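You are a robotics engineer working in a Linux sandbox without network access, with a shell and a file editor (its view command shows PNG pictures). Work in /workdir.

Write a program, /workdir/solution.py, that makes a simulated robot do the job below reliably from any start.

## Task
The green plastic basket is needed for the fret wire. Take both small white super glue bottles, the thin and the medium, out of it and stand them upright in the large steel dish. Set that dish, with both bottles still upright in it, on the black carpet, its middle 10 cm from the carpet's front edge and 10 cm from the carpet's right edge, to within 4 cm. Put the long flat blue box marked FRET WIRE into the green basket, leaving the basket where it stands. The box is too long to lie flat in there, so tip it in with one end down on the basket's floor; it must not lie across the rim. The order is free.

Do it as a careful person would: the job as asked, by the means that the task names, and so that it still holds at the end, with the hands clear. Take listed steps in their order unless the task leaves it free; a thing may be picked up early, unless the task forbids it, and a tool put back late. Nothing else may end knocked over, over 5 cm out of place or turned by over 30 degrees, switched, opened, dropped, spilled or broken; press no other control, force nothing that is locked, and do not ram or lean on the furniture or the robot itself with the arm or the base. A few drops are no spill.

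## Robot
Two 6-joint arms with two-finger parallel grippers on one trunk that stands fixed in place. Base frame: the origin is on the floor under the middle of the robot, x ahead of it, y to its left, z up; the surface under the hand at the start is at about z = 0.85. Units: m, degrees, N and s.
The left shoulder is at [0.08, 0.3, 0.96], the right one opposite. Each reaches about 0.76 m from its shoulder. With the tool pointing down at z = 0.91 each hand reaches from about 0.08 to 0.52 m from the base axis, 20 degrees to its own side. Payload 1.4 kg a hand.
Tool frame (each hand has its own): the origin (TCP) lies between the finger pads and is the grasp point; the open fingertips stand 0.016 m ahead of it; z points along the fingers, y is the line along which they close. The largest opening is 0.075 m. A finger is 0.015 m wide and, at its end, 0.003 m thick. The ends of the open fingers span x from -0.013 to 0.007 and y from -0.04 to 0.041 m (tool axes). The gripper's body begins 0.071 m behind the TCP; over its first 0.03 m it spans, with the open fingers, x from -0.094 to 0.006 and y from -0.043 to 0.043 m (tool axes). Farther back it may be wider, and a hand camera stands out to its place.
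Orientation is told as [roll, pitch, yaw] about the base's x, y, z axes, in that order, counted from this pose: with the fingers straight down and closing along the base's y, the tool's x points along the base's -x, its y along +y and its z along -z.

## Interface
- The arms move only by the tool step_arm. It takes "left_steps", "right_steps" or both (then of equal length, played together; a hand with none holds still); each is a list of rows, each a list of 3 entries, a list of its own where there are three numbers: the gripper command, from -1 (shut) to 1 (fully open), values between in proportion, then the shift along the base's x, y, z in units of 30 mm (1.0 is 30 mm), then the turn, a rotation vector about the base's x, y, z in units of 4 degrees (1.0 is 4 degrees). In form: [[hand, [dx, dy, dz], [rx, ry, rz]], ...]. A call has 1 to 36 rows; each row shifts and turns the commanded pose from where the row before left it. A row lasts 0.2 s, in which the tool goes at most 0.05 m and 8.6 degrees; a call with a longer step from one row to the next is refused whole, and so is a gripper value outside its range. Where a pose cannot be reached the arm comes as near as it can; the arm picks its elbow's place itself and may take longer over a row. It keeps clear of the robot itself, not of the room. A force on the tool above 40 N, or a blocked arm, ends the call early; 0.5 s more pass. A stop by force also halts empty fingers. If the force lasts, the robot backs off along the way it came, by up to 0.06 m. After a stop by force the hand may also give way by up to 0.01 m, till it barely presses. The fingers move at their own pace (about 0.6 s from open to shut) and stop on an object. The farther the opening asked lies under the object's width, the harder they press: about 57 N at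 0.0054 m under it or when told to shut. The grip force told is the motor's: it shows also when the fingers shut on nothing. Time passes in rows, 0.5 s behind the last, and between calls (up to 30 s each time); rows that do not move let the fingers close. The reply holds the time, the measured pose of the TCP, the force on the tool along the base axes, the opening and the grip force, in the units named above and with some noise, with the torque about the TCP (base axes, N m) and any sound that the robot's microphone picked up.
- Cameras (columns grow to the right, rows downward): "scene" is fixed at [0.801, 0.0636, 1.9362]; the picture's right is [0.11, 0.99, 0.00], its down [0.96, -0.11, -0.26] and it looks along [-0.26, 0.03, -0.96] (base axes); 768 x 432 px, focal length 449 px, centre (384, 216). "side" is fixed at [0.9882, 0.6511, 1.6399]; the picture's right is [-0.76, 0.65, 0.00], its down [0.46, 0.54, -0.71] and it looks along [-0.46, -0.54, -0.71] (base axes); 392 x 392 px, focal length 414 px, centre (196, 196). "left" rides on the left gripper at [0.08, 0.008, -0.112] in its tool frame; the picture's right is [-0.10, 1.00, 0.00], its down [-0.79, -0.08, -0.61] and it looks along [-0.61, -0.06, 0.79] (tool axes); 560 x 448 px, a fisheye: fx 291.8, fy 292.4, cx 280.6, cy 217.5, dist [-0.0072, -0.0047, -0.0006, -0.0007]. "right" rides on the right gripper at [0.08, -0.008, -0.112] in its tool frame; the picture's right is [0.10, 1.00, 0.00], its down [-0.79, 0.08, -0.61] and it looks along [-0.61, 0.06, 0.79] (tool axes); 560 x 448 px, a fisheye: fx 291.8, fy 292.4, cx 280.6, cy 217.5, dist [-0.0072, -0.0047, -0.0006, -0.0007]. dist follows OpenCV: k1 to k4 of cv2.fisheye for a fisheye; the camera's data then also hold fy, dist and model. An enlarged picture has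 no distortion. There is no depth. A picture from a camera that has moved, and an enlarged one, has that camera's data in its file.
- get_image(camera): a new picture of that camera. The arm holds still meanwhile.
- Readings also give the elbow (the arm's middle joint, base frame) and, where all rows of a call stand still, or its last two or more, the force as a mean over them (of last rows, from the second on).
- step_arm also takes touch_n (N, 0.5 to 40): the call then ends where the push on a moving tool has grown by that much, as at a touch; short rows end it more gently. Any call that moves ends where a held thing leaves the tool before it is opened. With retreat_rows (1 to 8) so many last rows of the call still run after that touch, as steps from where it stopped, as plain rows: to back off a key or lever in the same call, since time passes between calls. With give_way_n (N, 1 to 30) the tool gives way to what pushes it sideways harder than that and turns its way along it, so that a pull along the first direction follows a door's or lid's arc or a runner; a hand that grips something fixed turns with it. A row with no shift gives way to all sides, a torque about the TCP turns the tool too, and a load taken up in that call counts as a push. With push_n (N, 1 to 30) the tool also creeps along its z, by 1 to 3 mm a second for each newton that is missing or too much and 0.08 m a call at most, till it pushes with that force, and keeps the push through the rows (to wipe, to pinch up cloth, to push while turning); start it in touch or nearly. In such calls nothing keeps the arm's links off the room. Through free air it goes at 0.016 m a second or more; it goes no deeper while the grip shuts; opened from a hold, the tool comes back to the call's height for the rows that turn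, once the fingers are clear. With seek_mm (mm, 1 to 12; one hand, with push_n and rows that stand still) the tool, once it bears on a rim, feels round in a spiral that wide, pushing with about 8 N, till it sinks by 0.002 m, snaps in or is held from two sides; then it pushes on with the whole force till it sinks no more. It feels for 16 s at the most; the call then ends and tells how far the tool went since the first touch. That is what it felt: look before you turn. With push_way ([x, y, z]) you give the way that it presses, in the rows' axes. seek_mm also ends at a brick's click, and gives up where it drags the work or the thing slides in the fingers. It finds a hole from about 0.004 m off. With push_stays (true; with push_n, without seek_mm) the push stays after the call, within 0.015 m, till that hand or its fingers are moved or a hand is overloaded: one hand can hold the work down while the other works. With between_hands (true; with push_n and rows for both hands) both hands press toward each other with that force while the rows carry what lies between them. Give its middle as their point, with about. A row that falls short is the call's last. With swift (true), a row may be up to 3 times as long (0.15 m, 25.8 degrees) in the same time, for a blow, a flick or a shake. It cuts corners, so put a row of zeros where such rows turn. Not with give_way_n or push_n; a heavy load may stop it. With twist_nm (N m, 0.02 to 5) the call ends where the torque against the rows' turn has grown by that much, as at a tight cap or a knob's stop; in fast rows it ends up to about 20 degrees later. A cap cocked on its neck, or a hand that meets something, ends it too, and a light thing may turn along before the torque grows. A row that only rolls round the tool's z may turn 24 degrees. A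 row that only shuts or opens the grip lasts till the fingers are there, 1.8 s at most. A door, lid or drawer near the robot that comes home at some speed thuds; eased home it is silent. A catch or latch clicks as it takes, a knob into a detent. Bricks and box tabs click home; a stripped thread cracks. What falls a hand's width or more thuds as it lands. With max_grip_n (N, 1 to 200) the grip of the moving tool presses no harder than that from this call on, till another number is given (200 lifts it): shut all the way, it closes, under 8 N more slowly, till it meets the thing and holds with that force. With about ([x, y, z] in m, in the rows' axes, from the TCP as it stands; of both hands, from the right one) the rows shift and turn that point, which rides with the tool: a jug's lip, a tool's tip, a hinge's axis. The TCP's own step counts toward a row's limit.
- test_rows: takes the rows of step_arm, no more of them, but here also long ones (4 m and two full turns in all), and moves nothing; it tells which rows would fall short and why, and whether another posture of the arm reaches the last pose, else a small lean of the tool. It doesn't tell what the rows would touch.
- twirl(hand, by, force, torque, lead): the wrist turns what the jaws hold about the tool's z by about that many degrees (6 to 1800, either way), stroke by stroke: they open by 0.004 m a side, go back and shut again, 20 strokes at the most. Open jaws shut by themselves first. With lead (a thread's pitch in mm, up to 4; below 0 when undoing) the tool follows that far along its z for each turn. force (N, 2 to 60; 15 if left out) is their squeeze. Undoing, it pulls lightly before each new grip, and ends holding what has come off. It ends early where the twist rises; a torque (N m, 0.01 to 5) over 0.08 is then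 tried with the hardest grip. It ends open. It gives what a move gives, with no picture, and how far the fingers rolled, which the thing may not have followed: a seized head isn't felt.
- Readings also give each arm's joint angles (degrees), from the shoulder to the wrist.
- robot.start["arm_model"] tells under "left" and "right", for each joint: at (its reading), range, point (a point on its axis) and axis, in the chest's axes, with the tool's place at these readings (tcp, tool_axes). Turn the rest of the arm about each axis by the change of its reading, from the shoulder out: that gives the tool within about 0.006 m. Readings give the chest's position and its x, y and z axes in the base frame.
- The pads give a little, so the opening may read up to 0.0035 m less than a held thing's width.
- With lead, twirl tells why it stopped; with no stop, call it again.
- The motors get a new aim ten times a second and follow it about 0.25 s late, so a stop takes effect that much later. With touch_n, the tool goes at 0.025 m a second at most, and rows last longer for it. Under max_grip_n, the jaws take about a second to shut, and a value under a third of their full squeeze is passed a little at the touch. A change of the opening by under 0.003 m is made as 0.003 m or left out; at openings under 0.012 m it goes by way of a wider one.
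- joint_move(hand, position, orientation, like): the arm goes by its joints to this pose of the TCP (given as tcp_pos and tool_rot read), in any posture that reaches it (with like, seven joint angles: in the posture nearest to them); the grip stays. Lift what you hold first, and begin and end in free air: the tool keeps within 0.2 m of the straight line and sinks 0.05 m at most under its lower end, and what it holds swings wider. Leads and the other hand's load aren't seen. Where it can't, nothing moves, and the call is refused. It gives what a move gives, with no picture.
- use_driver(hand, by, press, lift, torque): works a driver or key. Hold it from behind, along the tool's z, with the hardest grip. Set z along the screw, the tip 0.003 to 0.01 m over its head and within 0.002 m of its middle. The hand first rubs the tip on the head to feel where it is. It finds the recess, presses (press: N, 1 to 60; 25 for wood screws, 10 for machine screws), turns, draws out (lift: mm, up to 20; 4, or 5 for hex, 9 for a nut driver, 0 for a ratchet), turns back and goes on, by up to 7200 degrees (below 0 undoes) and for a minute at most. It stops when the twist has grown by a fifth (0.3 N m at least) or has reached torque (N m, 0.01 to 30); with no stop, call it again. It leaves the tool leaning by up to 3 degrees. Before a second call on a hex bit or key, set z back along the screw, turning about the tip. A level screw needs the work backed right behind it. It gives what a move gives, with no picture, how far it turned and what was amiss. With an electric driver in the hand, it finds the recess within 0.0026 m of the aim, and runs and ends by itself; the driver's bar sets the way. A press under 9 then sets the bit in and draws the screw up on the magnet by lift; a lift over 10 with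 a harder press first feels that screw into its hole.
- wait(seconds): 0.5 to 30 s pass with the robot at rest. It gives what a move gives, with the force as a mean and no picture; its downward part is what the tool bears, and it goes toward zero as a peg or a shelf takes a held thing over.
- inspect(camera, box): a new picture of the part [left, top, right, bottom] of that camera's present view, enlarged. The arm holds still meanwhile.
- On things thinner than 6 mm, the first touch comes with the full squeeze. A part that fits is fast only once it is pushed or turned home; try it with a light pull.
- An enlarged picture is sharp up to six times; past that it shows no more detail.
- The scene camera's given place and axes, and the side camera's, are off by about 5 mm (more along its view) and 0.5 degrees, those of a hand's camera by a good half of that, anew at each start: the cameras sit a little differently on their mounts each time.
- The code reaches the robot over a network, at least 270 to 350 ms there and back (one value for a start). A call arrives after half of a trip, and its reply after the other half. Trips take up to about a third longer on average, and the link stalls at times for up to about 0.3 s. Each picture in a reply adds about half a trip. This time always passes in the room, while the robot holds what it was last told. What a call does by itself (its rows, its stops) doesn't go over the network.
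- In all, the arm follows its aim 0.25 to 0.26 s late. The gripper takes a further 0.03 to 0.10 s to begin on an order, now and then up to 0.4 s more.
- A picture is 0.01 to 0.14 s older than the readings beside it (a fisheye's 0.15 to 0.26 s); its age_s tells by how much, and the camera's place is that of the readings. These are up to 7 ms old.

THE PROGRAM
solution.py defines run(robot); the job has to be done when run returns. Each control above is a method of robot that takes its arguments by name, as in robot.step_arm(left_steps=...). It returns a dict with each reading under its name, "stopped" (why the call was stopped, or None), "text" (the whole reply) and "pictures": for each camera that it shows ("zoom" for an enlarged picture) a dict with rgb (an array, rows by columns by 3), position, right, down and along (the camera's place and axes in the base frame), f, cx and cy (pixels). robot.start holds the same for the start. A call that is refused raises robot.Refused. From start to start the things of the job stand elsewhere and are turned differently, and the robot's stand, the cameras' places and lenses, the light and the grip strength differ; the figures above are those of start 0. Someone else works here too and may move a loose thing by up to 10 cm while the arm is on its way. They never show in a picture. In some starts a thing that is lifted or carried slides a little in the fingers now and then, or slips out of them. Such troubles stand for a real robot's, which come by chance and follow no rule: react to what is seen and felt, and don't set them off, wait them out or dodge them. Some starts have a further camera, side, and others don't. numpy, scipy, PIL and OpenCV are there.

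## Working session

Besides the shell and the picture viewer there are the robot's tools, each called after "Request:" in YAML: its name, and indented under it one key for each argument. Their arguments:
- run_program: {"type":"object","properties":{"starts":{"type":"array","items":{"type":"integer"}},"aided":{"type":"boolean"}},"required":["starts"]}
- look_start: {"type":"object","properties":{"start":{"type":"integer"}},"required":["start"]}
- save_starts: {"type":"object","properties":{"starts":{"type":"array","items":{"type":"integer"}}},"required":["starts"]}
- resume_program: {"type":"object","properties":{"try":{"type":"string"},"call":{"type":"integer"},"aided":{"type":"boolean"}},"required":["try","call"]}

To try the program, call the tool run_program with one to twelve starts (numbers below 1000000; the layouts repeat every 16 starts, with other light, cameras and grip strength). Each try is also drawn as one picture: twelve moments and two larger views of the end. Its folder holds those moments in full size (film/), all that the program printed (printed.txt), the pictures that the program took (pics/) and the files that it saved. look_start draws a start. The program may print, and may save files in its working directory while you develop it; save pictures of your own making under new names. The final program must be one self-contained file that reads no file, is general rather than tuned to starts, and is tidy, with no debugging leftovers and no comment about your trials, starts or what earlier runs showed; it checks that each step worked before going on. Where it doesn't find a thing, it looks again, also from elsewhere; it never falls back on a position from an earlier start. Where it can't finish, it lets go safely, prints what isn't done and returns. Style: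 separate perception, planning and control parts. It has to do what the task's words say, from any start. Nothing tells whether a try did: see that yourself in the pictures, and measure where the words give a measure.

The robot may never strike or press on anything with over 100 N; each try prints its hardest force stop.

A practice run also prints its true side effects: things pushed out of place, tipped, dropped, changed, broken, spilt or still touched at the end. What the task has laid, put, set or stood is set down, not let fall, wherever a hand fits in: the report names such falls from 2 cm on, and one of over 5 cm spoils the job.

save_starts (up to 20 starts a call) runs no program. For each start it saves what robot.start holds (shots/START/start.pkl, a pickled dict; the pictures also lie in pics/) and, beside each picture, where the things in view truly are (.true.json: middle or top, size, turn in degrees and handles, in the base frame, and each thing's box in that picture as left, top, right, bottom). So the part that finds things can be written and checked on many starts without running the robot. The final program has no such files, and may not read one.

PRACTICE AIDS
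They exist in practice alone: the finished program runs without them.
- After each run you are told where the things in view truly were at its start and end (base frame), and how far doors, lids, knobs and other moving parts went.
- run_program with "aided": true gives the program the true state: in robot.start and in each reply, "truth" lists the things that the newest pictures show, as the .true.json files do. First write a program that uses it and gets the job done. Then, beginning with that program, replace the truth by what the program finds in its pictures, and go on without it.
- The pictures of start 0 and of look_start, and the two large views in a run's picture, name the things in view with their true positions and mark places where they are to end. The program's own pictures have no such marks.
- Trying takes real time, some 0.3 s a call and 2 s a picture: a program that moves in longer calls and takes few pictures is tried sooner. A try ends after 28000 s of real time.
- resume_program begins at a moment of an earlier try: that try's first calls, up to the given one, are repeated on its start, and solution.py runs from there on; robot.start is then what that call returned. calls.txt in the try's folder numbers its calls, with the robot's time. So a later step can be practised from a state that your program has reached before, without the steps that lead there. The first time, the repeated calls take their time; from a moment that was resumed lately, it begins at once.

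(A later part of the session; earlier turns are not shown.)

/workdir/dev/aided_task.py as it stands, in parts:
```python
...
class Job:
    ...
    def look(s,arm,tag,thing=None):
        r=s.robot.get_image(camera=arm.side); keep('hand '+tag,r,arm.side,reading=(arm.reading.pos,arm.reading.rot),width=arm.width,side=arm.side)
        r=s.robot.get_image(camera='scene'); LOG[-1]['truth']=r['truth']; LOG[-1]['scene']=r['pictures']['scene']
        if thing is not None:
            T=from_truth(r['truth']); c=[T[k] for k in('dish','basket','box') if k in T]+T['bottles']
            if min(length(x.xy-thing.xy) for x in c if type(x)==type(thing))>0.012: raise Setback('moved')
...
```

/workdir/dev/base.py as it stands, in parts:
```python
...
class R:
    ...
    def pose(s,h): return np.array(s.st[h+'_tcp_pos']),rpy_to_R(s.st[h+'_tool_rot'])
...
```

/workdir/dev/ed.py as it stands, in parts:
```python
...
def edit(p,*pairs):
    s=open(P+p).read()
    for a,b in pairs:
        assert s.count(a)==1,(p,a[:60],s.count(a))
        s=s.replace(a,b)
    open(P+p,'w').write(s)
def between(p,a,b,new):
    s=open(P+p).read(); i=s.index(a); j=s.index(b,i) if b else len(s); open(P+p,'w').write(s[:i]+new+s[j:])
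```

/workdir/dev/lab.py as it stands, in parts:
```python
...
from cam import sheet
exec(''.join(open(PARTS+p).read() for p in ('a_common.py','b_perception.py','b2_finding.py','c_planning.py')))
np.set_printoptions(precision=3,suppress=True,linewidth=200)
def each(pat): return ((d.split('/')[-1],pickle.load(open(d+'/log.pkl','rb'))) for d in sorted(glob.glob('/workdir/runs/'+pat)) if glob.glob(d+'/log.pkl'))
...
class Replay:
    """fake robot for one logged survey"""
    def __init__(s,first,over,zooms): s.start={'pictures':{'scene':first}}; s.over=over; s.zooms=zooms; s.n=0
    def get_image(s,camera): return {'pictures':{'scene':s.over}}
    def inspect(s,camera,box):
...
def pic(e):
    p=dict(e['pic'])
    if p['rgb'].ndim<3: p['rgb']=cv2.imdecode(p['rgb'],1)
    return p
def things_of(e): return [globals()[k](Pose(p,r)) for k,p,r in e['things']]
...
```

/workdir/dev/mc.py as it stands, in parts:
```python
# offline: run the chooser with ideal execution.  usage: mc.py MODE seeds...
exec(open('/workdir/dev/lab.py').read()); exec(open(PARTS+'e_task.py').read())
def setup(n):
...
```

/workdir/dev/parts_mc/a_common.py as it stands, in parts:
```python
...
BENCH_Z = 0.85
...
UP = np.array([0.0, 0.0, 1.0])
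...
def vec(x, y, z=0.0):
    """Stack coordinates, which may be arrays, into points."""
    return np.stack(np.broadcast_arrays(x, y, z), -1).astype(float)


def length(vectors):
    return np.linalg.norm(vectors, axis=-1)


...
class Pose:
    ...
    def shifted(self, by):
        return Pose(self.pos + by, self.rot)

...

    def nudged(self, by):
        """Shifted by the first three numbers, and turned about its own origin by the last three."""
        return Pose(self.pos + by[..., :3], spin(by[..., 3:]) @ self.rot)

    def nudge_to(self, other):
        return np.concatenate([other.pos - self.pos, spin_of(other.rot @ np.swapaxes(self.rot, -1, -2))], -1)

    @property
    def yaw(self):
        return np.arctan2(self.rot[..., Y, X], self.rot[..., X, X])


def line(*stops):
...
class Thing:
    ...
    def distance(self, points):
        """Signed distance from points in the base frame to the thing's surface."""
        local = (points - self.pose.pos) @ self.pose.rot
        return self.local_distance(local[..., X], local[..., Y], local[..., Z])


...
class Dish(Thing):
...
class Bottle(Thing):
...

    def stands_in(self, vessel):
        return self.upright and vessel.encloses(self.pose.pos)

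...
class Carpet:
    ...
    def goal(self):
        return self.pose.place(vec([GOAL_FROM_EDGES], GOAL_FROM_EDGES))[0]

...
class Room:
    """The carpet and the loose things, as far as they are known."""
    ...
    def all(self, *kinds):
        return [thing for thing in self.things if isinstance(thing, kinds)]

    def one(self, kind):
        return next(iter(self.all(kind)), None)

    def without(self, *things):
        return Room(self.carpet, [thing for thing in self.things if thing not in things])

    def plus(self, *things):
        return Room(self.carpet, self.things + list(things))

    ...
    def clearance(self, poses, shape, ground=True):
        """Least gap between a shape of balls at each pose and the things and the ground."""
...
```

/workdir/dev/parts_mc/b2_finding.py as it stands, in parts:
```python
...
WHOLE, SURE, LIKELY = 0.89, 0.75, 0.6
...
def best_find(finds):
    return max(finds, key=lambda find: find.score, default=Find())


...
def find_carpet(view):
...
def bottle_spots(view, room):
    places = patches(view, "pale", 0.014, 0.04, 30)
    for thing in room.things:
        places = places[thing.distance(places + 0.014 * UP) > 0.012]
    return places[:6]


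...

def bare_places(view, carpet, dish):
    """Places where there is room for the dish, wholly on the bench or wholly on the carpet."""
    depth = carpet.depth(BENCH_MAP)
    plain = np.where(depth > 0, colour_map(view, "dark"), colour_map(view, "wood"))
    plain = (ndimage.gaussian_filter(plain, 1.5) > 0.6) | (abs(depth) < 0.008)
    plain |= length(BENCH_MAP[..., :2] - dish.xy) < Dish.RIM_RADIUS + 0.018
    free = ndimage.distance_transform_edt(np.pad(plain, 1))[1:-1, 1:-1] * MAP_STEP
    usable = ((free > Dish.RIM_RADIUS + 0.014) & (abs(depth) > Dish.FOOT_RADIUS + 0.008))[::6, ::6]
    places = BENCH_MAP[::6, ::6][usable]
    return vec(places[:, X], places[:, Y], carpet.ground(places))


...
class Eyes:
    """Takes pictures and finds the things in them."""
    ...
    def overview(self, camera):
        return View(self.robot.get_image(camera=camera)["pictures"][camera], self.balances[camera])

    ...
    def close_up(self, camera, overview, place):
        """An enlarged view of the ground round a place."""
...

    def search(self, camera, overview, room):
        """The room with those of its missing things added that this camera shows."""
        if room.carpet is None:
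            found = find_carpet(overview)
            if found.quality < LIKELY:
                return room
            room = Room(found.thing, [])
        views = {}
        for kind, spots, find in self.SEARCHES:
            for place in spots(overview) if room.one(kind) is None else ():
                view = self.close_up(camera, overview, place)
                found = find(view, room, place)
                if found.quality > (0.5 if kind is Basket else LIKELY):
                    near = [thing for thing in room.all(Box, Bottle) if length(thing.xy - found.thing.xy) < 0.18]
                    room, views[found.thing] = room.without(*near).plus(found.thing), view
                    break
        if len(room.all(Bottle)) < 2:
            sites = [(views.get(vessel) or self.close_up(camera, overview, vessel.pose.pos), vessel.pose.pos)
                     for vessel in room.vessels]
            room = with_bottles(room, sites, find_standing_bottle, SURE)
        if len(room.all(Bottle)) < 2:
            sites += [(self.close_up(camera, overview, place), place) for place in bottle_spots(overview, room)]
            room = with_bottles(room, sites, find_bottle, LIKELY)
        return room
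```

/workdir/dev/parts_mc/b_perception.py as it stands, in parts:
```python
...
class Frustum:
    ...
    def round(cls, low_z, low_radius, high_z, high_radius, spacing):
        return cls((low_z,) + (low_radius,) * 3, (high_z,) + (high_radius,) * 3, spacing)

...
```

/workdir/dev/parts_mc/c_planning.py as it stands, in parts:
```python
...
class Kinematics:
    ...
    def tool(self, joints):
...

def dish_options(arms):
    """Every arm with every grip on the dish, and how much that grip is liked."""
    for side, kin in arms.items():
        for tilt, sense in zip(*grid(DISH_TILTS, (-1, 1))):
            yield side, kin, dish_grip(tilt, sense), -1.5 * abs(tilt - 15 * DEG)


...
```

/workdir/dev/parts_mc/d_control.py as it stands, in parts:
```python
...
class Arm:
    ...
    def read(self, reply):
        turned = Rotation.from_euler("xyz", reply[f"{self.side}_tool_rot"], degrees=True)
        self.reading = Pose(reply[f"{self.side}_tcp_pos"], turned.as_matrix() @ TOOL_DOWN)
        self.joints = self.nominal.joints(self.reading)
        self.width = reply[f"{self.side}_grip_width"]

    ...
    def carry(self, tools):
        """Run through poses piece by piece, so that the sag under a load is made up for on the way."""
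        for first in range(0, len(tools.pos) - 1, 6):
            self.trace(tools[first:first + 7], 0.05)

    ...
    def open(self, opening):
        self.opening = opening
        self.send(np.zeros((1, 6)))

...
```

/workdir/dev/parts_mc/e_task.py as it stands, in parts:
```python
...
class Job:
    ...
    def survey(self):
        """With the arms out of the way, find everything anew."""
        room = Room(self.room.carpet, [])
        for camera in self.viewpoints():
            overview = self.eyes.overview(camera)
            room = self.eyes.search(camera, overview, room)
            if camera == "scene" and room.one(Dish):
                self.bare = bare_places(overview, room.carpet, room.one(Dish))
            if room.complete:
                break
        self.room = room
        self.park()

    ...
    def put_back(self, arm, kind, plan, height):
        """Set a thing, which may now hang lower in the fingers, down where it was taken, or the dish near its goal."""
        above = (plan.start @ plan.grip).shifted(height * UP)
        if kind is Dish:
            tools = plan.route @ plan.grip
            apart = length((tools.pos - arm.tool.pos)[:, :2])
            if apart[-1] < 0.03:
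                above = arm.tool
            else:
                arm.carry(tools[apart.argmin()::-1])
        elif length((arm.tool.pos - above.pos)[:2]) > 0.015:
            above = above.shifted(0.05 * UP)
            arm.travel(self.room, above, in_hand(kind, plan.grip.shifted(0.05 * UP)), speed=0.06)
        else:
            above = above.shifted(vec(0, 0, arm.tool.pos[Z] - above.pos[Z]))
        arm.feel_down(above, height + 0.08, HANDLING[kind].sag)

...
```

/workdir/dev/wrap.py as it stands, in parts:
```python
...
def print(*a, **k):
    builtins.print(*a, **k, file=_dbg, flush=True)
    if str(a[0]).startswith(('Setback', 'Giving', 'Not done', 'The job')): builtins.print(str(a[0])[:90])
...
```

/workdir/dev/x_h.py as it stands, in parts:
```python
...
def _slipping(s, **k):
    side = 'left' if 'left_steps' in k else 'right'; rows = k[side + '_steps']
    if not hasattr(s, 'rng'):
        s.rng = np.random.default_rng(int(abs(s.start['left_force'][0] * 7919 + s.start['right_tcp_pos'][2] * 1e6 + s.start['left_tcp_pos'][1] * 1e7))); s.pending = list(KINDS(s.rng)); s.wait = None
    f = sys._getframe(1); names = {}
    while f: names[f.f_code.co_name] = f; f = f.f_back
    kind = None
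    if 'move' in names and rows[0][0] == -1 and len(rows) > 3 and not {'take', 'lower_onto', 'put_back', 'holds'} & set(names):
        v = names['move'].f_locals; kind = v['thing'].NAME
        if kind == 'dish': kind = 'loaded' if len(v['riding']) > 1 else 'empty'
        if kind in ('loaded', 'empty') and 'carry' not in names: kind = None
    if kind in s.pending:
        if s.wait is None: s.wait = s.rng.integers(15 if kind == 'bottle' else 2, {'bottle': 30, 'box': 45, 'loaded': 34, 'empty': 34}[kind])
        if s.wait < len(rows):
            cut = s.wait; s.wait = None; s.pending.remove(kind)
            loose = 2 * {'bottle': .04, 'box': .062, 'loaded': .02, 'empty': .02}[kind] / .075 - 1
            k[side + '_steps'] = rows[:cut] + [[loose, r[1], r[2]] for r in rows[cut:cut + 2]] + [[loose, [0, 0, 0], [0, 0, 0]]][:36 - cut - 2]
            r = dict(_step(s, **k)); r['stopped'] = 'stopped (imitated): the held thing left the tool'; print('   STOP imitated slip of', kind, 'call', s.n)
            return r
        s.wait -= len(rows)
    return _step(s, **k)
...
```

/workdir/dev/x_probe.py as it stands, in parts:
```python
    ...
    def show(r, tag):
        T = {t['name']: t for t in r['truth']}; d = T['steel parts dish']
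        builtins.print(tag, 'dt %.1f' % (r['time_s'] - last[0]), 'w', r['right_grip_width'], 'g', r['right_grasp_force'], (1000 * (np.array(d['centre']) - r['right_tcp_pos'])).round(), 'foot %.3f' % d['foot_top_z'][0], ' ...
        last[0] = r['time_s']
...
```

```bash
cd /workdir; grep -h "STOP call.*carry_dish" runs/0[2-4]*/debug.txt -H | cut -c1-190; ls -d runs/*start252 runs/*start268 runs/*start269 runs/*start273; head -c 600 runs/*start268/calls.txt; for s in 252 268 269 273; do echo == $s; cat runs/*start$s/printed.txt | cut -c1-330; done
```

```text
runs/029_start97/debug.txt:   STOP call 123 carry<carry_dish<move stopped in row 7 (left hand): the held thing left the tool; the commanded p w 0.0
runs/030_start220/debug.txt:   STOP call 125 carry<carry_dish<move stopped in row 6 (left hand): the held thing left the tool; the commanded p w 0.0
runs/033_start236/debug.txt:   STOP call 119 carry<carry_dish<move stopped in row 6 (left hand): the held thing left the tool; the commanded p w 0.0
runs/045_start216/debug.txt:   STOP call 164 _slipping<carry<carry_dish stopped in row 8 (left hand): the held thing left the tool; the commanded p w 0.0018
runs/035_start252
runs/037_start268
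runs/037_start269
runs/037_start273
runs/039_start268
runs/040_start268
runs/041_start268
runs/042_start268
runs/043_start268
==> runs/037_start268/calls.txt <==
1 2.2 s step_arm
2 4.4 s step_arm
3 9.1 s step_arm
4 13.7 s step_arm
5 14.0 s get_image
6 15.0 s inspect
7 16.8 s inspect
8 17.4 s inspect
9 48.9 s step_arm
10 56.7 s step_arm
11 57.1 s get_image
12 60.9 s step_arm
13 61.3 s get_image
14 64.0 s step_arm
15 66.0 s step_arm
16 68.3 s step_arm
17 70.7 s step_arm
18 76.6 s step_arm
19 77.0 s get_image
20 79.9 s step_arm
21 81.8 s step_arm
22 83.3 s step_arm
23 84.6 s step_arm
24 85.8 s step_arm
25 87.1 s step_arm
26 88.3 s step_arm
27 89.8 s step_arm
28 91.0 s step_arm
29 92.1 s step_arm
30 95.4 s step_arm
31 100.7 s step_arm
32 101.1 s get_image

==> runs/039_start268/calls.txt <==
1 2.2 s step_arm
2 4.4 s step_arm
3 9.1 s step_arm
4 13.7 s step_arm
5 14.0 s get_image
6 15.0 s inspect
7 16.8 s inspect
8 17.4 s inspect
9 48.9 s step_arm
10 56.7 s step_arm
11 57.1 s get_image
12 60.9 s step_arm
13 61.3 s get_image
14 64.0 s step_arm
15 66.0 s step_arm
16 68.3 s step_arm
17 70.7 s step_arm
18 76.6 s step_arm
19 77.0 s get_image
20 79.9 s step_arm
21 81.8 s step_arm
22 83.3 s step_arm
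23 84.6 s step_arm
24 85.8 s step_arm
25 87.1 s step_arm
26 88.3 s step_arm
27 89.8 s step_arm
28 91.0 s step_arm
29 92.1 s step_arm
30 95.4 s step_arm
31 100.7 s step_arm
32 101.1 s get_image

==> runs/040_start268/calls.txt <==
1 2.2 s step_arm
2 4.4 s step_arm
3 9.1 s step_arm
4 13.7 s step_arm
5 14.0 s get_image
6 15.0 s inspect
7 16.8 s inspect
8 17.4 s inspect
9 48.9 s step_arm
10 56.7 s step_arm
11 57.1 s get_image
12 60.9 s step_arm
13 61.3 s get_image
14 64.0 s step_arm
15 66.0 s step_arm
16 68.3 s step_arm
17 70.7 s step_arm
18 76.6 s step_arm
19 77.0 s get_image
20 79.9 s step_arm
21 81.8 s step_arm
22 83.3 s step_arm
23 84.6 s step_arm
24 85.8 s step_arm
25 87.1 s step_arm
26 88.3 s step_arm
27 89.8 s step_arm
28 91.0 s step_arm
29 92.1 s step_arm
30 95.4 s step_arm
31 100.7 s step_arm
32 101.1 s get_image

==> runs/041_start268/calls.txt <==
1 2.2 s step_arm
2 4.4 s step_arm
3 9.1 s step_arm
4 13.7 s step_arm
5 14.0 s get_image
6 15.0 s inspect
7 16.8 s inspect
8 17.4 s inspect
9 48.9 s step_arm
10 56.7 s step_arm
11 57.1 s get_image
12 60.9 s step_arm
13 61.3 s get_image
14 64.0 s step_arm
15 66.0 s step_arm
16 68.3 s step_arm
17 70.7 s step_arm
18 76.6 s step_arm
19 77.0 s get_image
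20 79.9 s step_arm
21 81.8 s step_arm
22 83.3 s step_arm
23 84.6 s step_arm
24 85.8 s step_arm
25 87.1 s step_arm
26 88.3 s step_arm
27 89.8 s step_arm
28 91.0 s step_arm
29 92.1 s step_arm
30 95.4 s step_arm
31 100.7 s step_arm
32 101.1 s get_image

==> runs/042_start268/calls.txt <==
1 2.2 s step_arm
2 4.4 s step_arm
3 9.1 s step_arm
4 13.7 s step_arm
5 14.0 s get_image
6 15.0 s inspect
7 16.8 s inspect
8 17.4 s inspect
9 48.9 s step_arm
10 56.7 s step_arm
11 57.1 s get_image
12 60.9 s step_arm
13 61.3 s get_image
14 64.0 s step_arm
15 66.0 s step_arm
16 68.3 s step_arm
17 70.7 s step_arm
18 76.6 s step_arm
19 77.0 s get_image
20 79.9 s step_arm
21 81.8 s step_arm
22 83.3 s step_arm
23 84.6 s step_arm
24 85.8 s step_arm
25 87.1 s step_arm
26 88.3 s step_arm
27 89.8 s step_arm
28 91.0 s step_arm
29 92.1 s step_arm
30 95.4 s step_arm
31 100.7 s step_arm
32 101.1 s get_image

==> runs/043_start268/calls.txt <==
1 2.2 s step_arm
2 4.4 s step_arm
3 9.1 s step_arm
4 13.7 s step_arm
5 14.0 s get_image
6 15.0 s inspect
7 16.8 s inspect
8 17.4 s inspect
9 48.9 s step_arm
10 56.7 s step_arm
11 57.1 s get_image
12 60.9 s step_arm
13 61.3 s get_image
14 64.0 s step_arm
15 66.0 s step_arm
16 68.3 s step_arm
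17 70.7 s step_arm
18 76.6 s step_arm
19 77.0 s get_image
20 79.9 s step_arm
21 81.8 s step_arm
22 83.3 s step_arm
23 84.6 s step_arm
24 85.8 s step_arm
25 87.1 s step_arm
26 88.3 s step_arm
27 89.8 s step_arm
28 91.0 s step_arm
29 92.1 s step_arm
30 95.4 s step_arm
31 100.7 s step_arm
32 101.1 s get_image
== 252
Setback: the right arm stopped in row 23 (right hand): the held thing left the tool; the commanded pose is now the measured one.
The job is done.
== 268
Setback: the fingers missed the bottle.
Setback: the left arm stopped in row 18 (left hand): the held thing left the tool; the commanded pose is now the measured one.
Setback: the left arm cannot reach the pose.
Setback: the left arm cannot reach the pose.
Setback: the left arm cannot reach the pose.
Setback: the left arm stopped in row 4 (left hand): the held thing left the tool; the commanded pose is now the measured one.
Setback: the left arm stopped in row 36 (left hand): the held thing left the tool; the commanded pose is now the measured one.
Setback: the left arm stopped in row 1 (left hand): the held thing left the tool; the commanded pose is now the measured one.
Not done: both bottles upright in the dish; the dish at its place on the carpet.
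Not done: both bottles upright in the dish; the dish at its place on the carpet; the box t
0 dt 1.2 w 0.0046 g 36.6 [ 35.  58. -17.] foot 0.872 t 1 [1, 1]  
1 dt 1.1 w 0.0046 g 36.3 [ 36.  58. -16.] foot 0.878 t 1 [1, 1]  
2 dt 1.1 w 0.0046 g 36.5 [ 36.  58. -16.] foot 0.875 t 1 [1, 1]  
3 dt 1.0 w 0.0046 g 36.3 [ 35.  57. -17.] foot 0.873 t 1 [1, 1]  
4 dt 1.1 w 0.0046 g 36.3 [ 35.  57. -16.] foot 0.872 t 0 [0, 0]  
5 dt 1.1 w 0.0046 g 36.5 [ 35.  58. -17.] foot 0.871 t 0 [0, 0]  
6 dt 1.0 w 0.0046 g 36.2 [ 35.  57. -18.] foot 0.869 t 0 [0, 0]  
7 dt 1.0 w 0.0046 g 36.4 [ 35.  58. -18.] foot 0.867 t 0 [0, 0]  
8 dt 1.2 w 0.0046 g 36.7 [ 35.  58. -18.] foot 0.866 t 0 [0, 0]  
9 dt 1.1 w 0.0046 g 36.4 [ 35.  57. -18.] foot 0.866 t 1 [1, 1]  
10 dt 1.0 w 0.0046 g 36.3 [ 35.  57. -18.] foot 0.866 t 1 [1, 1]  
11 dt 1.1 w 0.0046 g 36.3 [ 35.  57. -18.] foot 0.866 t 1 [1, 1]  
time_s: 245.3
left_tcp_pos: [0.1224, 0.6492, 0.9895]
left_tool_rot: [0.0, -25.4, 79.5]
left_force: [-0.3, 1.5, 0.6]
left_ft_torque: [-0.04, 0.0, -0.02]
left_grip_width: 0.075
left_grasp_force: 0.0
left_joint angles: [-79.9, 4.2, 0.0, 99.1, 51.4, 89.8, -0.4]
left_elbow: [0.067, 0.3392, 1.223]
right_tcp_pos: [0.5842, -0.262, 0.9061]
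right_tool_rot: [22.9, -28.0, -42.1]
right_force: [-6.9, 0.0, -4.1]
right_ft_torque: [-0.2, 0.06, 0.09]
right_grip_width: 0.0046
right_grasp_force: 36.3
right_joint angles: [1.5, 34.0, 0.0, 82.7, 27.7, 90.9, 37.5]
right_elbow: [0.2281, -0.2961, 1.1791]
right joints allow a turn about the tool's z of: [80.0, -160.0]
chest position: [0.0001, -0.0001, 0.9599]
chest ax
20 dt 2.6 w 0.0046 g 36.6 [ 36.  58. -18.] foot 0.867 t 0 [0, 0]  
time_s: 234.9
left_tcp_pos: [0.1224, 0.6492, 0.9894]
left_tool_rot: [0.0, -25.4, 79.5]
left_force: [0.4, 1.6, 0.9]
left_ft_torque: [-0.03, -0.02, -0.01]
left_grip_width: 0.075
left_grasp_force: 0.0
left_joint angles: [-79.9, 4.2, 0.0, 99.0, 51.4, 89.8, -0.4]
left_elbow: [0.067, 0.3392, 1.223]
right_ ... right_grasp_force: 36.6
right_joint angles: [-5.1, 25.6, 0.0, 95.8, 23.1, 87.4, 32.5]
right_elbow: [0.1941, -0.3121, 1.198]
right joints allow a turn about the tool's z of: [80.0, -150.0]
chest position: [0.0001, -0.0001, 0.9599]
chest axes: [[1.0, 0.0, -0.0001], [0.0, 1.0, 0.0], [0.0001, 0.0, 1.0]]
21 dt 2.5 w 0.0046 g 36.3 [ 36.  57. -18.] foot 0.866 t 1 [1, 1]  
22 dt 2.4 w 0.0046 g 36.5 [ 36.  56. -19.] foot 0.865 t 1 [1, 1]  
23 dt 2.5 w 0.0046 g 36.3 [ 35.  56. -19.] foot 0.864 t 1 [1, 1]  
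24 dt 2.5 w 0.0046 g 36.3 [ 36.  55. -20.] foot 0.864 t 1 [1, 1]  
Not done: the dish at its place on the carpet; the box tipped into the basket.
Not done: the dish at its place on the carpet; the box tipped into the basket.
== 269
Setback: the right arm stopped in row 6 (right hand): the held thing left the tool; the commanded pose is now the measured one.
Setback: the left arm stopped in row 4 (left hand): the held thing left the tool; the commanded pose is now the measured one.
The job is done.
== 273
Setback: the left arm stopped in row 12 (left hand): the held thing left the tool; the commanded pose is now the measured one.
Setback: the box has slid in the fingers.
The job is done.
```

```bash
cd /workdir; grep -l "Replay(" dev/*.py | tr '\n' ' '; f=$(grep -l "Replay(" dev/[tvqp]*.py | tail -1); echo $f; cat $f | cut -c1-260 | head -30; grep STUCK /tmp/mc_new2.txt | cut -c1-200; tail -9 /tmp/mc_new2.txt | cut -c1-230
```

```text
dev/q2.py dev/t20.py dev/t26.py dev/t27.py dev/t9.py dev/t9.py
exec(open('/workdir/dev/lab.py').read())
st=pickle.load(open('/workdir/shots/12/start.pkl','rb'))
K={s:Kinematics(st['arm_model'][s],np.array(st['chest position'])) for s in ('left','right')}
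print(np.degrees(K['left'].limits).T)
L=logs('009_start44')[0][1]
class Rb:
    start={'pictures':{}}
ey=Eyes(Rb); ey.balances=L[-1]['balances']
sv=[i for i,e in enumerate(L) if e['camera']=='scene' and e['tag']=='survey']
i=[k for k in sv if L[k]['call']>190][0]
ey.robot=Replay(None,pic(L[i]),[pic(e) for e in L[i:] if e['camera']=='zoom'])
T=from_truth(L[i]['truth']); t0=time.time()
room=ey.search('scene',ey.overview('scene'),Room(T['carpet'],[])); print(compare(room,T),time.time()-t0)
pickle.dump([(type(t).__name__,np.array(t.pose.pos),np.array(t.pose.rot)) for t in room.things],open('/workdir/dev/r44.pkl','wb'))
box,basket=room.one(Box),room.one(Basket); print(box.pose.pos,box.pose.rot,basket.pose.pos)
p=plan_box(K,room,box,basket); print(p and (p.side,p.merit))
along, facing, lean = grid(np.arange(-0.015, 0.061, 0.015), [0, np.pi], np.arange(-40, 51, 5) * DEG); grips = box_grip(along, facing, lean)
for s,k in K.items():
    print(s,[round(g.max(),1) for _,g in box_goals(k,room.without(box),basket,grips)],[rate(k,room.without(box),Hand.shape(.075),t,*box_approach(t),t.shifted(lift_height(room,box)*UP),ground=False).max() for f in (0,np.pi) for t in [box.pose@Pose(rot=turn(Z,f)
table 102 OK disR>(0.44 -0.19) -2.1 top22 over0 42s | botL -0.2 | botL -14.3 | disL -1.3 top28 over0 | boxL -0.3
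table 107 OK disR>(0.47 -0.11) -1.8 top22 over0 35s | botR -0.5 | botL -7.6 | disL -1.2 top28 over0 | boxL -0.6
table 109 OK disR>(0.47 -0.23) -7.2 top22 over0 22s | botR -0.9 | botR>(0.44 -0.43 lie) -55.5 25s | botR -30.6 25s | disR -5.9 top28 over0 | boxL -0.7
table 112 OK disL>(0.52 0.27) -4.0 top62 over0 27s | botL -0.3 | botL -9.9 | disL -1.4 top28 over0 | boxL -0.6
table 115 OK disR>(0.42 -0.26) -2.8 top22 over0 20s | botR -0.7 | botR -7.7 | disL -1.8 top28 over0 | boxL -0.7
table 118 OK disR>(0.42 -0.16) -1.7 top22 over0 23s | botL -0.1 | botL -7.7 | disL -1.3 top28 over0 | boxL -0.3
table 120 OK disL>(0.47 -0.14) -3.1 top22 over0 31s | botL -0.4 | botL>(0.44 0.26 lie) -49.8 | botL>(0.49 0.25 lie) -14.9 | botL -3.6 | disL -2.4 top35 over0 | boxL -0.7
table 125 OK disR>(0.47 -0.28) -7.3 top22 over0 | botR -0.9 | botR>(0.43 -0.48 lie) -55.9 | botR -31.0 | disR -6.0 top28 over0 | boxL -0.7
table 126 OK disR>(0.47 0.08) -7.1 top82 over0 21s | botR -2.0 | botR>(0.45 -0.27 lie) -45.3 | botR -21.5 | disL -1.4 top28 over0 | boxL -0.9
```

```bash
cd /workdir; cat dev/t27.py | cut -c1-250; sed -n '41,80p' dev/lab.py | cut -c1-220
```

```text
# overlay of the logged finds on the dish's close-up, for surveys with toppled bottles
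exec(open('/workdir/dev/lab.py').read())
ims=[]
for name,L in each(sys.argv[1]):
    idx=[i for i,e in enumerate(L) if e['tag']=='room']
    for a,b in zip([-1]+idx,idx):
        th=things_of(L[b]); room=Room(th[-1],th[:-1])
        if all(t.upright for t in room.all(Bottle)): continue
        E=[e for e in L[a+1:b] if e['tag']=='survey']; sc=[e for e in E if e['camera']=='scene'][0]
        eyes=Eyes.__new__(Eyes); eyes.robot=Replay(None,pic(sc),[pic(e) for e in E if e['camera']=='zoom']); eyes.balances=L[-1]['balances']
        dish=room.one(Dish); ov=eyes.overview('scene'); v=eyes.close_up('scene',ov,dish.pose.pos); im=v.picture['rgb'].copy(); q=[]
        for t in room.all(Bottle): tr=Trace(v,t,v.camera,room.vessels); paint(im,tr); q.append('t%.0f q%.2f s%.3f'%(np.degrees(np.arccos(min(1,t.pose.rot[2,2]))),tr.quality(),tr.score(.0007)))
        print(len(ims),name,sc['call'],q)
        c=v.project(dish.pose.pos+.03*UP); r=int(.11*v.scale(dish.pose.pos)); im=np.pad(im,((r,r),(r,r),(0,0)))
        ims.append(cv2.resize(im[int(c.imag):int(c.imag)+2*r,int(c.real):int(c.real)+2*r],(300,300),interpolation=cv2.INTER_AREA))
ims=ims[:int(sys.argv[2])]; ims+=[ims[0]*0]*(-len(ims)%5)
cv2.imwrite('/workdir/pics/v.png',np.vstack([np.hstack(ims[i:i+5]) for i in range(0,len(ims),5)])[...,::-1])
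def centre_of(t):
    return t.pose.place(vec([0],0,{'bottle':.0295,'box':.007,'dish':.021,'basket':.035}[t.NAME]))[0]
def compare(room,T):
    out=[]
    for th in room.things:
        c=T['bottles'] if th.NAME=='bottle' else [T[th.NAME]] if th.NAME in T else []
        if not c: out.append(th.NAME+' NOTRUTH'); continue
        t=min(c,key=lambda t:length(t.centre-centre_of(th))); d=(centre_of(th)-t.centre)*1000; tilt=np.degrees(np.arccos(min(1,th.pose.rot[2,2])))
        out.append('%s(%.0f %.0f %.0f%s)'%(th.NAME[:3],*d,' t%.0f/%.0f'%(tilt,t.tilt) if max(tilt,t.tilt)>2 else ''))
    return ' '.join(out)
def pic(e):
    p=dict(e['pic'])
    if p['rgb'].ndim<3: p['rgb']=cv2.imdecode(p['rgb'],1)
    return p
def things_of(e): return [globals()[k](Pose(p,r)) for k,p,r in e['things']]
def balance(L,cam): return L[-1]['balances'][cam]
def overlay(e,bal=0.0):
    p=pic(e); v=View(p,bal); reading=Pose(*e['reading']); cam=reading.nudged(np.concatenate(e["error"]))@(reading.inverse()@v.camera)
    img=p['rgb'].copy(); T=things_of(e); ves=[t for t in T if isinstance(t,(Basket,Dish))]
    for t in T: paint(img,Trace(v,t,cam,[x for x in ves if x is not t]))
    return img
```

```bash
cd /workdir; cat > dev/t34.py <<'E'
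exec(open('/workdir/dev/lab.py').read())
rows=[]
for pat in ('029*','03[0-3]*','04[45]*'):
  for name,L in each(pat):
    for n,e in enumerate(e for e in L if e['tag']=='room'):
        th=things_of(e); room=Room(th[-1],th[:-1])
        for b in room.all(Bottle):
            gap=room.without(b).clearance(b.pose.shifted(.002*UP),Bottle.BALLS,ground=False); tilt=np.degrees(np.arccos(min(1,b.pose.rot[2,2])))
            rows.append((name,n,round(tilt),round(1000*float(gap),1)))
print(len(rows))
print('small tilt',[r for r in rows if 0<r[2]<25])
print('overlap',[r for r in rows if r[3]<-3.5])
E
timeout 550 python dev/t34.py | sed "s/_start/:/g; s/'//g"
```

```text
653
small tilt [(044:219, 3, 10, 2.5), (045:221, 1, 4, -9.2), (045:221, 3, 18, -6.2), (045:221, 5, 8, 2.4), (045:221, 6, 8, 2.4)]
overlap [(031:224, 4, 83, -3.7), (031:224, 6, 90, -5.9), (031:224, 6, 90, -12.0), (031:224, 8, 90, -4.9), (031:224, 11, 87, -5.0), (031:224, 11, 86, -5.4), (044:208, 2, 84, -4.2), (045:213, 1, 85, -6.4), (045:216, 3, 85, -4.6), (045:216, 9, 84, -5.3), (045:221, 1, 0, -9.4), (045:221, 1, 4, -9.2), (045:221, 2, 0, -11.0), (045:221, 2, 0, -11.0), (045:221, 3, 18, -6.2)]
```

```bash
cd /workdir; cat > dev/t35.py <<'E'
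# replay surveys; print each bottle find that is taken.  usage: t35.py RUNPATTERN
exec(open('/workdir/dev/lab.py').read())
def with_bottles(room, sites, find, least):
    while sites and len(room.all(Bottle)) < 2:
        finds = [find(view, room, place) for view, place in sites]
        sites = [site for site, found in zip(sites, finds) if found.quality > least]
        if sites:
            f=best_find(found for found in finds if found.quality > least); room = room.plus(f.thing)
            OUT.append('%s%s t%.0f q%.2f s%.3f'%('S' if least==SURE else 'A',f.thing.xy,np.degrees(np.arccos(min(1,f.thing.pose.rot[2,2]))),f.quality,f.score))
    return room
for name,L in each(sys.argv[1]):
    idx=[i for i,e in enumerate(L) if e['tag']=='room']
    for n,(a,b) in enumerate(zip([-1]+idx,idx)):
        if len(sys.argv)>2 and str(n) not in sys.argv[2:]: continue
        th=things_of(L[b]); E=[e for e in L[a+1:b] if e['tag']=='survey']; room=Room(th[-1],[]); OUT=[]
        for i,sc in enumerate(E):
            if sc['camera'] in('scene','side') and not room.complete:
                Z=[]
                for e in E[i+1:]:
                    if e['camera']!='zoom': break
                    Z.append(pic(e))
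                eyes=Eyes.__new__(Eyes); eyes.robot=Replay(None,pic(sc),Z); eyes.balances=L[-1]['balances']; OUT.append('|'+sc['camera'])
                room=eyes.search(sc['camera'],eyes.overview(sc['camera']),room)
        print(name,n,' '.join(OUT),flush=True)
E
(OMP_NUM_THREADS=1 timeout 550 python dev/t35.py 045_start221 1 2 3 4 5 > /tmp/a.txt &  OMP_NUM_THREADS=1 timeout 550 python dev/t35.py 044_start219 2 3 4 5 > /tmp/b.txt; wait); cat /tmp/a.txt /tmp/b.txt; grep SURVEY runs/044_start219/debug.txt | cut -c1-150
```

```text
SURVEY call 8 bas[0.458 0.069] dis[ 0.52  -0.152] box[0.494 0.269] bot[0.457 0.1  ] bot[0.458 0.04 ] goal [0.685 0.184]
SURVEY call 28 bas[0.458 0.069] dis[ 0.52  -0.152] box[0.494 0.269] bot[0.458 0.1  ] bot[0.456 0.039] goal [0.685 0.184]
SURVEY call 40 bas[0.458 0.069] dis[ 0.438 -0.11 ] box[0.494 0.269] bot[0.458 0.1  ] bot[0.456 0.039] goal [0.685 0.184]
SURVEY call 90 bas[0.458 0.069] dis[ 0.438 -0.11 ] box[0.494 0.269] bot[0.456 0.039] bot[0.484 0.096]t10 goal [0.685 0.184]
SURVEY call 147 bas[0.458 0.069] dis[ 0.438 -0.109] box[0.494 0.269] bot[ 0.444 -0.077] goal [0.685 0.184]
SURVEY call 217 bas[0.458 0.069] dis[0.686 0.188] box[0.494 0.269] bot[0.692 0.221] goal [0.685 0.184]
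SURVEY call 286 bas[0.46  0.068] dis[0.686 0.188] box[0.485 0.066]t39 bot[0.692 0.221] goal [0.685 0.184]Traceback (most recent call last):
  File "/workdir/dev/t35.py", line 23, in <module>
    room=eyes.search(sc['camera'],eyes.overview(sc['camera']),room)
  File "<string>", line 903, in search
  File "<string>", line 732, in basket_spots
  File "<string>", line 679, in patches
  File "<string>", line 668, in colour_map
  File "<string>", line 384, in project
  File "<string>", line 374, in pixels
IndexError: only integers, slices (`:`), ellipsis (`...`), numpy.newaxis (`None`) and integer or boolean arrays are valid indices
Traceback (most recent call last):
  File "/workdir/dev/t35.py", line 23, in <module>
    room=eyes.search(sc['camera'],eyes.overview(sc['camera']),room)
  File "<string>", line 903, in search
  File "<string>", line 732, in basket_spots
  File "<string>", line 679, in patches
  File "<string>", line 668, in colour_map
  File "<string>", line 384, in project
  File "<string>", line 374, in pixels
IndexError: only integers, slices (`:`), ellipsis (`...`), numpy.newaxis (`None`) and integer or boolean arrays are valid indices
```

```bash
cd /workdir; sed -i 's/Z=\[\]/ZZ=[]/; s/Z.append/ZZ.append/; s/pic(sc),Z)/pic(sc),ZZ)/' dev/t35.py; (OMP_NUM_THREADS=1 timeout 550 python dev/t35.py 045_start221 1 2 3 4 5 > /tmp/a.txt &  OMP_NUM_THREADS=1 timeout 550 python dev/t35.py 044_start219 3 4 5 > /tmp/b.txt; wait); cat /tmp/a.txt /tmp/b.txt
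```

```text
Traceback (most recent call last):
  File "/workdir/dev/t35.py", line 23, in <module>
    room=eyes.search(sc['camera'],eyes.overview(sc['camera']),room)
                                  ~~~~~~~~~~~~~^^^^^^^^^^^^^^
  File "<string>", line 864, in overview
KeyError: 'side'
Traceback (most recent call last):
  File "/workdir/dev/t35.py", line 23, in <module>
    room=eyes.search(sc['camera'],eyes.overview(sc['camera']),room)
                                  ~~~~~~~~~~~~~^^^^^^^^^^^^^^
  File "<string>", line 864, in overview
KeyError: 'side'
```

```bash
cd /workdir; sed -i "s/def get_image(s,camera): return {'pictures':{'scene':s.over}}/def get_image(s,camera): return {'pictures':{camera:s.over}}/" dev/lab.py; (OMP_NUM_THREADS=1 timeout 550 python dev/t35.py 045_start221 1 2 3 4 5 > /tmp/a.txt &  OMP_NUM_THREADS=1 timeout 550 python dev/t35.py 044_start219 3 4 5 > /tmp/b.txt; wait); cat /tmp/a.txt /tmp/b.txt
```

```text
045_start221 1 |scene S[0.486 0.069] t0 q0.93 s0.126 |side A[0.508 0.069] t4 q0.86 s0.112
045_start221 2 |scene S[ 0.512 -0.192] t0 q0.88 s0.085 |side S[ 0.529 -0.192] t0 q0.88 s0.108
045_start221 3 |scene S[0.701 0.056] t0 q0.88 s0.086 |side |scene
045_start221 4 |scene S[ 0.525 -0.143] t0 q0.89 s0.085 |side |scene
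045_start221 5 |scene S[0.715 0.048] t0 q0.85 s0.094 |side |scene
044_start219 3 |scene S[0.456 0.039] t0 q0.90 s0.127 |side |scene
044_start219 4 |scene S[ 0.444 -0.077] t0 q0.93 s0.109 |side |scene
044_start219 5 |scene S[0.692 0.221] t0 q0.88 s0.110 |side |scene
```

```bash
cd /workdir; cat > /tmp/e.py <<'E'
exec(open('/workdir/dev/ed.py').read())
between('b2_finding.py','    def search(self, camera, overview, room):',None,'''    def search(self, camera, overview, carpet):
        """The room as this camera shows it; the carpet is looked for only if it is not known yet."""
        if carpet is None:
            found = find_carpet(overview)
            if found.quality < LIKELY:
                return Room(None, [])
            carpet = found.thing
        room, sites = Room(carpet, []), []
        for kind, spots, find in self.SEARCHES:
            for place in spots(overview):
                view = self.close_up(camera, overview, place)
                found = find(view, room, place)
                if found.quality > (0.5 if kind is Basket else LIKELY):
                    room = room.plus(found.thing)
                    if kind is not Box:
                        sites.append((view, found.thing.pose.pos))
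                    break
        room = with_bottles(room, sites, find_standing_bottle, SURE)
        if len(room.all(Bottle)) < 2:
            sites += [(self.close_up(camera, overview, place), place) for place in bottle_spots(overview, room)]
            room = with_bottles(room, sites, find_bottle, LIKELY)
        return room
''')
edit('b2_finding.py',
('''def bare_places(view, carpet, dish):''','''def completed(room, other):
    """A room with its missing things taken from another look.

    As cameras differ, each is shifted by as much as the nearest thing that both looks show.
    What was found near a vessel without knowing of it is taken from the other look, too.
    """
    pairs = [(room.one(kind), other.one(kind)) for kind in (Basket, Dish, Box) if room.one(kind) and other.one(kind)]
    room = Room(other.carpet, room.things)
    for thing in other.things:
        ours, theirs = min(pairs, key=lambda pair: length(pair[1].xy - thing.xy), default=(thing, thing))
        new, known = replace(thing, pose=thing.pose.shifted(vec(*(ours.xy - theirs.xy)))), room.all(type(thing))
        if not known and thing in other.vessels:
            room = room.without(*(near for near in room.all(Box, Bottle) if length(near.xy - new.xy) < 0.18))
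        if not known or isinstance(new, Bottle) and len(known) == 1 and length(known[0].middle - new.middle) > 0.025:
            room = room.plus(new)
    return room


def bare_places(view, carpet, dish):'''))
edit('a_common.py',
('''    def stands_in(self, vessel):''','''    @property
    def middle(self):
        return self.pose.pos + 0.03 * self.pose.rot[:, Z]

    def stands_in(self, vessel):'''))
edit('e_task.py',
("room = self.eyes.search(camera, overview, room)","room = completed(room, self.eyes.search(camera, overview, room.carpet))"),
('''        """Set a thing, which may now hang lower in the fingers, down where it was taken, or the dish near its goal."""
        above = (plan.start @ plan.grip).shifted(height * UP)
        if kind is Dish:
            tools = plan.route @ plan.grip
            apart = length((tools.pos - arm.tool.pos)[:, :2])
            if apart[-1] < 0.03:
                above = arm.tool
            else:
                arm.carry(tools[apart.argmin()::-1])
''','''        """Set down a thing that may now hang lower in the fingers: where it was taken, the dish as soon as can be."""
        above = (plan.start @ plan.grip).shifted(height * UP)
        if kind is Dish:
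            tools = plan.route @ plan.grip
            here = length((tools.pos - arm.tool.pos)[:, :2]).argmin()
            arm.carry(tools[last_landing(self.room, plan.route[:here + 1]):here + 1][::-1])
            above = arm.tool
'''))
edit('c_planning.py',
('''def dish_options(arms):''','''def last_landing(room, route):
    """The index of a route's last pose from which the dish could go straight down."""
    below = vec(route.pos[:, X], route.pos[:, Y], BENCH_Z + 0.007)
    clear = [all(thing.distance(place) > Dish.RIM_RADIUS for thing in room.things) for place in below]
    return max(np.flatnonzero(clear), default=0)


def dish_options(arms):'''))
E
python /tmp/e.py; grep -n "replace(" dev/parts/a_common.py | head -2
sed -i "s/room=eyes.search(sc\['camera'\],eyes.overview(sc\['camera'\]),room)/room=completed(room,eyes.search(sc['camera'],eyes.overview(sc['camera']),room.carpet))/; s/in('scene','side') and/in('scene','side','left','right') and/; s/print(name,n,' '.join(OUT),flush=True)/print(name,n,' '.join(OUT),'=>',[(t.NAME[:3],t.xy.round(3).tolist()) for t in room.all(Bottle)],flush=True)/" dev/t35.py
(OMP_NUM_THREADS=1 timeout 550 python dev/t35.py 045_start221 1 2 3 4 5 > /tmp/a.txt &  OMP_NUM_THREADS=1 timeout 550 python dev/t35.py 044_start219 0 3 4 5 > /tmp/b.txt; wait); cat /tmp/a.txt /tmp/b.txt
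```

```text
045_start221 1 |scene S[0.486 0.069] t0 q0.93 s0.126 |side S[0.502 0.068] t0 q0.85 s0.129 => [('bot', [0.486, 0.069])]
045_start221 2 |scene S[ 0.512 -0.192] t0 q0.88 s0.085 |side S[ 0.529 -0.193] t0 q0.89 s0.112 => [('bot', [0.512, -0.192])]
045_start221 3 |scene S[0.701 0.056] t0 q0.88 s0.086 |side S[0.719 0.054] t0 q0.88 s0.098 |scene S[0.702 0.056] t0 q0.83 s0.073 |left => [('bot', [0.701, 0.056])]
045_start221 4 |scene S[ 0.525 -0.143] t0 q0.89 s0.085 |side S[ 0.541 -0.143] t0 q0.87 s0.111 |scene S[ 0.525 -0.143] t0 q0.88 s0.087 |left A[ 0.559 -0.169] t0 q0.68 s0.067 => [('bot', [0.525, -0.143])]
045_start221 5 |scene S[0.715 0.048] t0 q0.85 s0.094 |side S[0.732 0.047] t0 q0.88 s0.087 |scene S[0.715 0.049] t0 q0.83 s0.096 |left A[0.786 0.024] t0 q0.65 s0.060 A[0.826 0.012] t26 q0.66 s0.054 => [('bot', [0.715, 0.048]), ('bot', [0.756, 0.04])]
044_start219 0 |scene S[0.457 0.1  ] t0 q0.89 s0.136 S[0.458 0.04 ] t0 q0.90 s0.127 => [('bot', [0.457, 0.1]), ('bot', [0.458, 0.04])]
044_start219 3 |scene S[0.456 0.039] t0 q0.90 s0.127 |side S[0.464 0.039] t0 q0.86 s0.128 |scene S[0.456 0.039] t0 q0.89 s0.128 |left A[0.451 0.04 ] t0 q0.69 s0.075 |right => [('bot', [0.456, 0.039])]
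044_start219 4 |scene S[ 0.444 -0.077] t0 q0.93 s0.109 |side S[ 0.452 -0.076] t0 q0.85 s0.102 |scene S[ 0.445 -0.077] t0 q0.94 s0.109 |right => [('bot', [0.444, -0.077])]
044_start219 5 |scene S[0.692 0.221] t0 q0.88 s0.110 |side S[0.699 0.221] t0 q0.84 s0.091 |scene S[0.692 0.221] t0 q0.86 s0.103 |left |right => [('bot', [0.692, 0.221])]
```

```bash
cd /workdir; cat > /tmp/e.py <<'E'
exec(open('/workdir/dev/ed.py').read())
edit('b2_finding.py',
('''def completed(room, other):
    """A room with its missing things taken from another look.

    As cameras differ, each is shifted by as much as the nearest thing that both looks show.
    What was found near a vessel without knowing of it is taken from the other look, too.
''','''def completed(room, other, doubt):
    """A room with its missing things taken from another look.

    As cameras differ, each is shifted by as much as the nearest thing that both looks show; a bottle
    within doubt of a known one is that one. What was found near a vessel before the vessel is dropped.
'''),
("length(known[0].middle - new.middle) > 0.025:","length(known[0].middle - new.middle) > doubt:"))
edit('e_task.py',
("room = completed(room, self.eyes.search(camera, overview, room.carpet))","room = completed(room, self.eyes.search(camera, overview, room.carpet), 0.06 if camera in self.arms else 0.025)"))
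E
python /tmp/e.py; sh dev/build.sh final; awk 'length>120 {print FILENAME": "FNR": "length}' solution.py; grep -n "def survey" -A16 solution.py; cat dev/parts/b_perception.py | sed -n 1,110p
```

```text
2123 ../solution.py
solution.py: 1929: 123
1924:    def survey(self):
1925-        """With the arms out of the way, find everything anew."""
1926-        room = Room(self.room.carpet, [])
1927-        for camera in self.viewpoints():
1928-            overview = self.eyes.overview(camera)
1929-            room = completed(room, self.eyes.search(camera, overview, room.carpet), 0.06 if camera in self.arms else 0.025)
1930-            if camera == "scene" and room.one(Dish):
1931-                self.bare = bare_places(overview, room.carpet, room.one(Dish))
1932-            if room.complete:
1933-                break
1934-        self.room = room
1935-        self.park()
1936-
1937-    def sees(self, arm, target, load=None):
1938-        """Whether the hand's camera sees target at its place; if so, the hand's errors are learnt from that.
1939-
1940-        A greater offset than the hand's errors explain means that the target has been moved.
# ======================================================================================
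# Perception: finding the things by fitting their outlines to the pictures
# ======================================================================================

def soft(value, width):
    """A soft step from 0 to 1 round value = 0."""
    return 0.5 + 0.5 * np.tanh(value / width)


class View:
    """A picture with its camera, its colour classes and its edges."""

    WOOD = np.log([154.0, 125.0, 87.0])

    def __init__(self, picture, balance=0.0):
        self.picture, self.balance = picture, balance
        self.camera = Pose(picture["position"], np.column_stack([picture[k] for k in ("right", "down", "along")]))
        self.rgb = cv2.GaussianBlur(picture["rgb"].astype(np.float32), (0, 0), 0.8)
        self.free = np.ones(self.rgb.shape[:2], np.float32)
        self.fields = {}

    def pixels(self, points):
        """Pixels, as complex numbers, of points given in the camera's frame."""
        across, depth = points[..., X] + 1j * points[..., Y], points[..., Z]
        if "dist" in self.picture:
            angle = np.arctan2(abs(across), depth)
            flat = across / (abs(across) + 1e-9) * angle * np.polyval([*self.picture["dist"][::-1], 1], angle**2)
        else:
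            flat = across / np.maximum(depth, 1e-3)
        f, cx, cy = (self.picture[k] for k in ("f", "cx", "cy"))
        return flat.real * f + cx - 0.5 + 1j * (flat.imag * self.picture.get("fy", f) + cy - 0.5)

    def project(self, points):
        return self.pixels((points - self.camera.pos) @ self.camera.rot)

    def scale(self, point):
        """Pixels to the metre at a point."""
        return self.picture["f"] / length(point - self.camera.pos)

    @staticmethod
    def sample(image, pixels):
        """An image's values at pixels; nought outside it."""
        flat = pixels.astype(np.complex64).ravel()
        padded = np.concatenate([flat, np.zeros(-len(flat) % 1024, np.complex64)])
        values = cv2.remap(image, padded.view(np.float32).reshape(-1, 1024, 2), None, cv2.INTER_LINEAR)
        return values.reshape(len(padded), -1)[:len(flat)].reshape(pixels.shape + image.shape[2:])

    def hide(self, points, margin):
        """Leave out the part of the picture that the hull of these points covers."""
        pixels = self.project(points)
        hull = cv2.convexHull(np.column_stack([pixels.real, pixels.imag]).clip(-3000, 3000).astype(np.int32))
        cv2.fillConvexPoly(self.free, hull, 0)
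        cv2.polylines(self.free, [hull], True, 0, 2 * margin)

    def bench_balance(self):
        """The camera's colour cast and brightness, as logarithms, judged by the wooden bench."""
        bench = vec(*grid(np.arange(0.36, 0.72, 0.005), np.arange(-0.5, 0.5, 0.005), [BENCH_Z]))
        seen = np.log(self.sample(self.rgb, self.project(bench)) + 6)
        wooden = (seen[:, 0] - seen[:, 2] > 0.3) & (seen[:, 0] > seen[:, 1]) & (seen[:, 1] > np.log(50))
        return np.median(seen[wooden], 0) - self.WOOD if wooden.sum() > 50 else 0.0

    def colour(self, name):
        """How much each pixel belongs to a colour class, from 0 to 1."""
        red, green, blue = np.moveaxis(np.log(self.rgb + 6) - np.float32(self.balance), -1, 0)
        brightness = green - self.WOOD[1]
        greenness = soft(np.minimum(green - red - 0.12, green - blue - 0.1), 0.08)
        woodness = soft(np.minimum(red - blue - 0.27, 2 * (red - green)), 0.08)
        classes = {
            "green": lambda: greenness,
            "blue": lambda: soft(np.minimum(blue - red - 0.22, 2 * (blue - green) - 0.1), 0.1),
            "wood": lambda: woodness,
            "not wood": lambda: 1 - woodness,
            "dark": lambda: (1 - woodness) * (1 - greenness) * soft(-0.55 - brightness, 0.2),
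            "pale": lambda: (1 - woodness) * soft(red - green + 0.2, 0.08) * soft(brightness + 0.75, 0.2),
        }
        return classes[name]().astype(np.float32)

    @staticmethod
    def gradient(image):
        return (cv2.Sobel(image, cv2.CV_32F, 1, 0) + 1j * cv2.Sobel(image, cv2.CV_32F, 0, 1)) / 8

    def edges(self):
        """Thin edges whose size tells how clear they are and whose phase is twice their normal's angle."""
        doubled = (self.gradient(2 * np.sqrt(self.rgb + 10)) ** 2).mean(-1)
        strength = np.sqrt(abs(doubled)).astype(np.float32)
        rows, columns = np.indices(strength.shape)
        here, step = columns + 1j * rows, np.exp(0.5j * np.angle(doubled))
        crest = strength >= np.maximum(self.sample(strength, here + step), self.sample(strength, here - step))
        faint = 0.1 + 2 * np.median(strength)
        return crest * doubled / (strength**2 + faint**2) * np.maximum(abs(step.real), abs(step.imag))

    def evidence(self, cue, pixels, normals, blur):
        """How well an outline with these outward normals is borne out: 1 at best, 0 by chance."""
        blur = 2 ** (np.round(2 * np.log2(max(blur, 1.0))) / 2)
        if cue not in self.fields:
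            field = self.edges() if cue == "edge" else -self.gradient(self.colour(cue))
            self.fields[cue] = np.dstack([field.real, field.imag]).astype(np.float32) * self.free[..., None]
        if (cue, blur) not in self.fields:
            width = blur if cue == "edge" else np.hypot(blur, 0.9)
            self.fields[cue, blur] = cv2.GaussianBlur(self.fields[cue], (0, 0), blur) * np.float32(2.5 * width)
        field = self.sample(self.fields[cue, blur], pixels)
        phase = normals**2 if cue == "edge" else normals
        return field[..., 0] * phase.real + field[..., 1] * phase.imag


class Frustum:
    """A convex body between two level rings, each given by its height, half sizes and corner radius."""

    def __init__(self, low, high, spacing):
        half_x, half_y, corner = high[1:]
```

```bash
cd /workdir; cat > /tmp/e.py <<'E'
exec(open('/workdir/dev/ed.py').read())
edit('e_task.py',
("            room = completed(room, self.eyes.search(camera, overview, room.carpet), 0.06 if camera in self.arms else 0.025)\n",
"""            doubt = 0.06 if camera in self.arms else 0.025
            room = completed(room, self.eyes.search(camera, overview, room.carpet), doubt)
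"""))
E
python /tmp/e.py; (sed "s/loose = 2 \* /loose = -1 or 2 * /" dev/x_slip.py; echo "KINDS = lambda rng: ['empty', 'loaded']") > dev/x_h.py; sh dev/build.sh x x_h.py
```

```text
2241 ../solution.py
```

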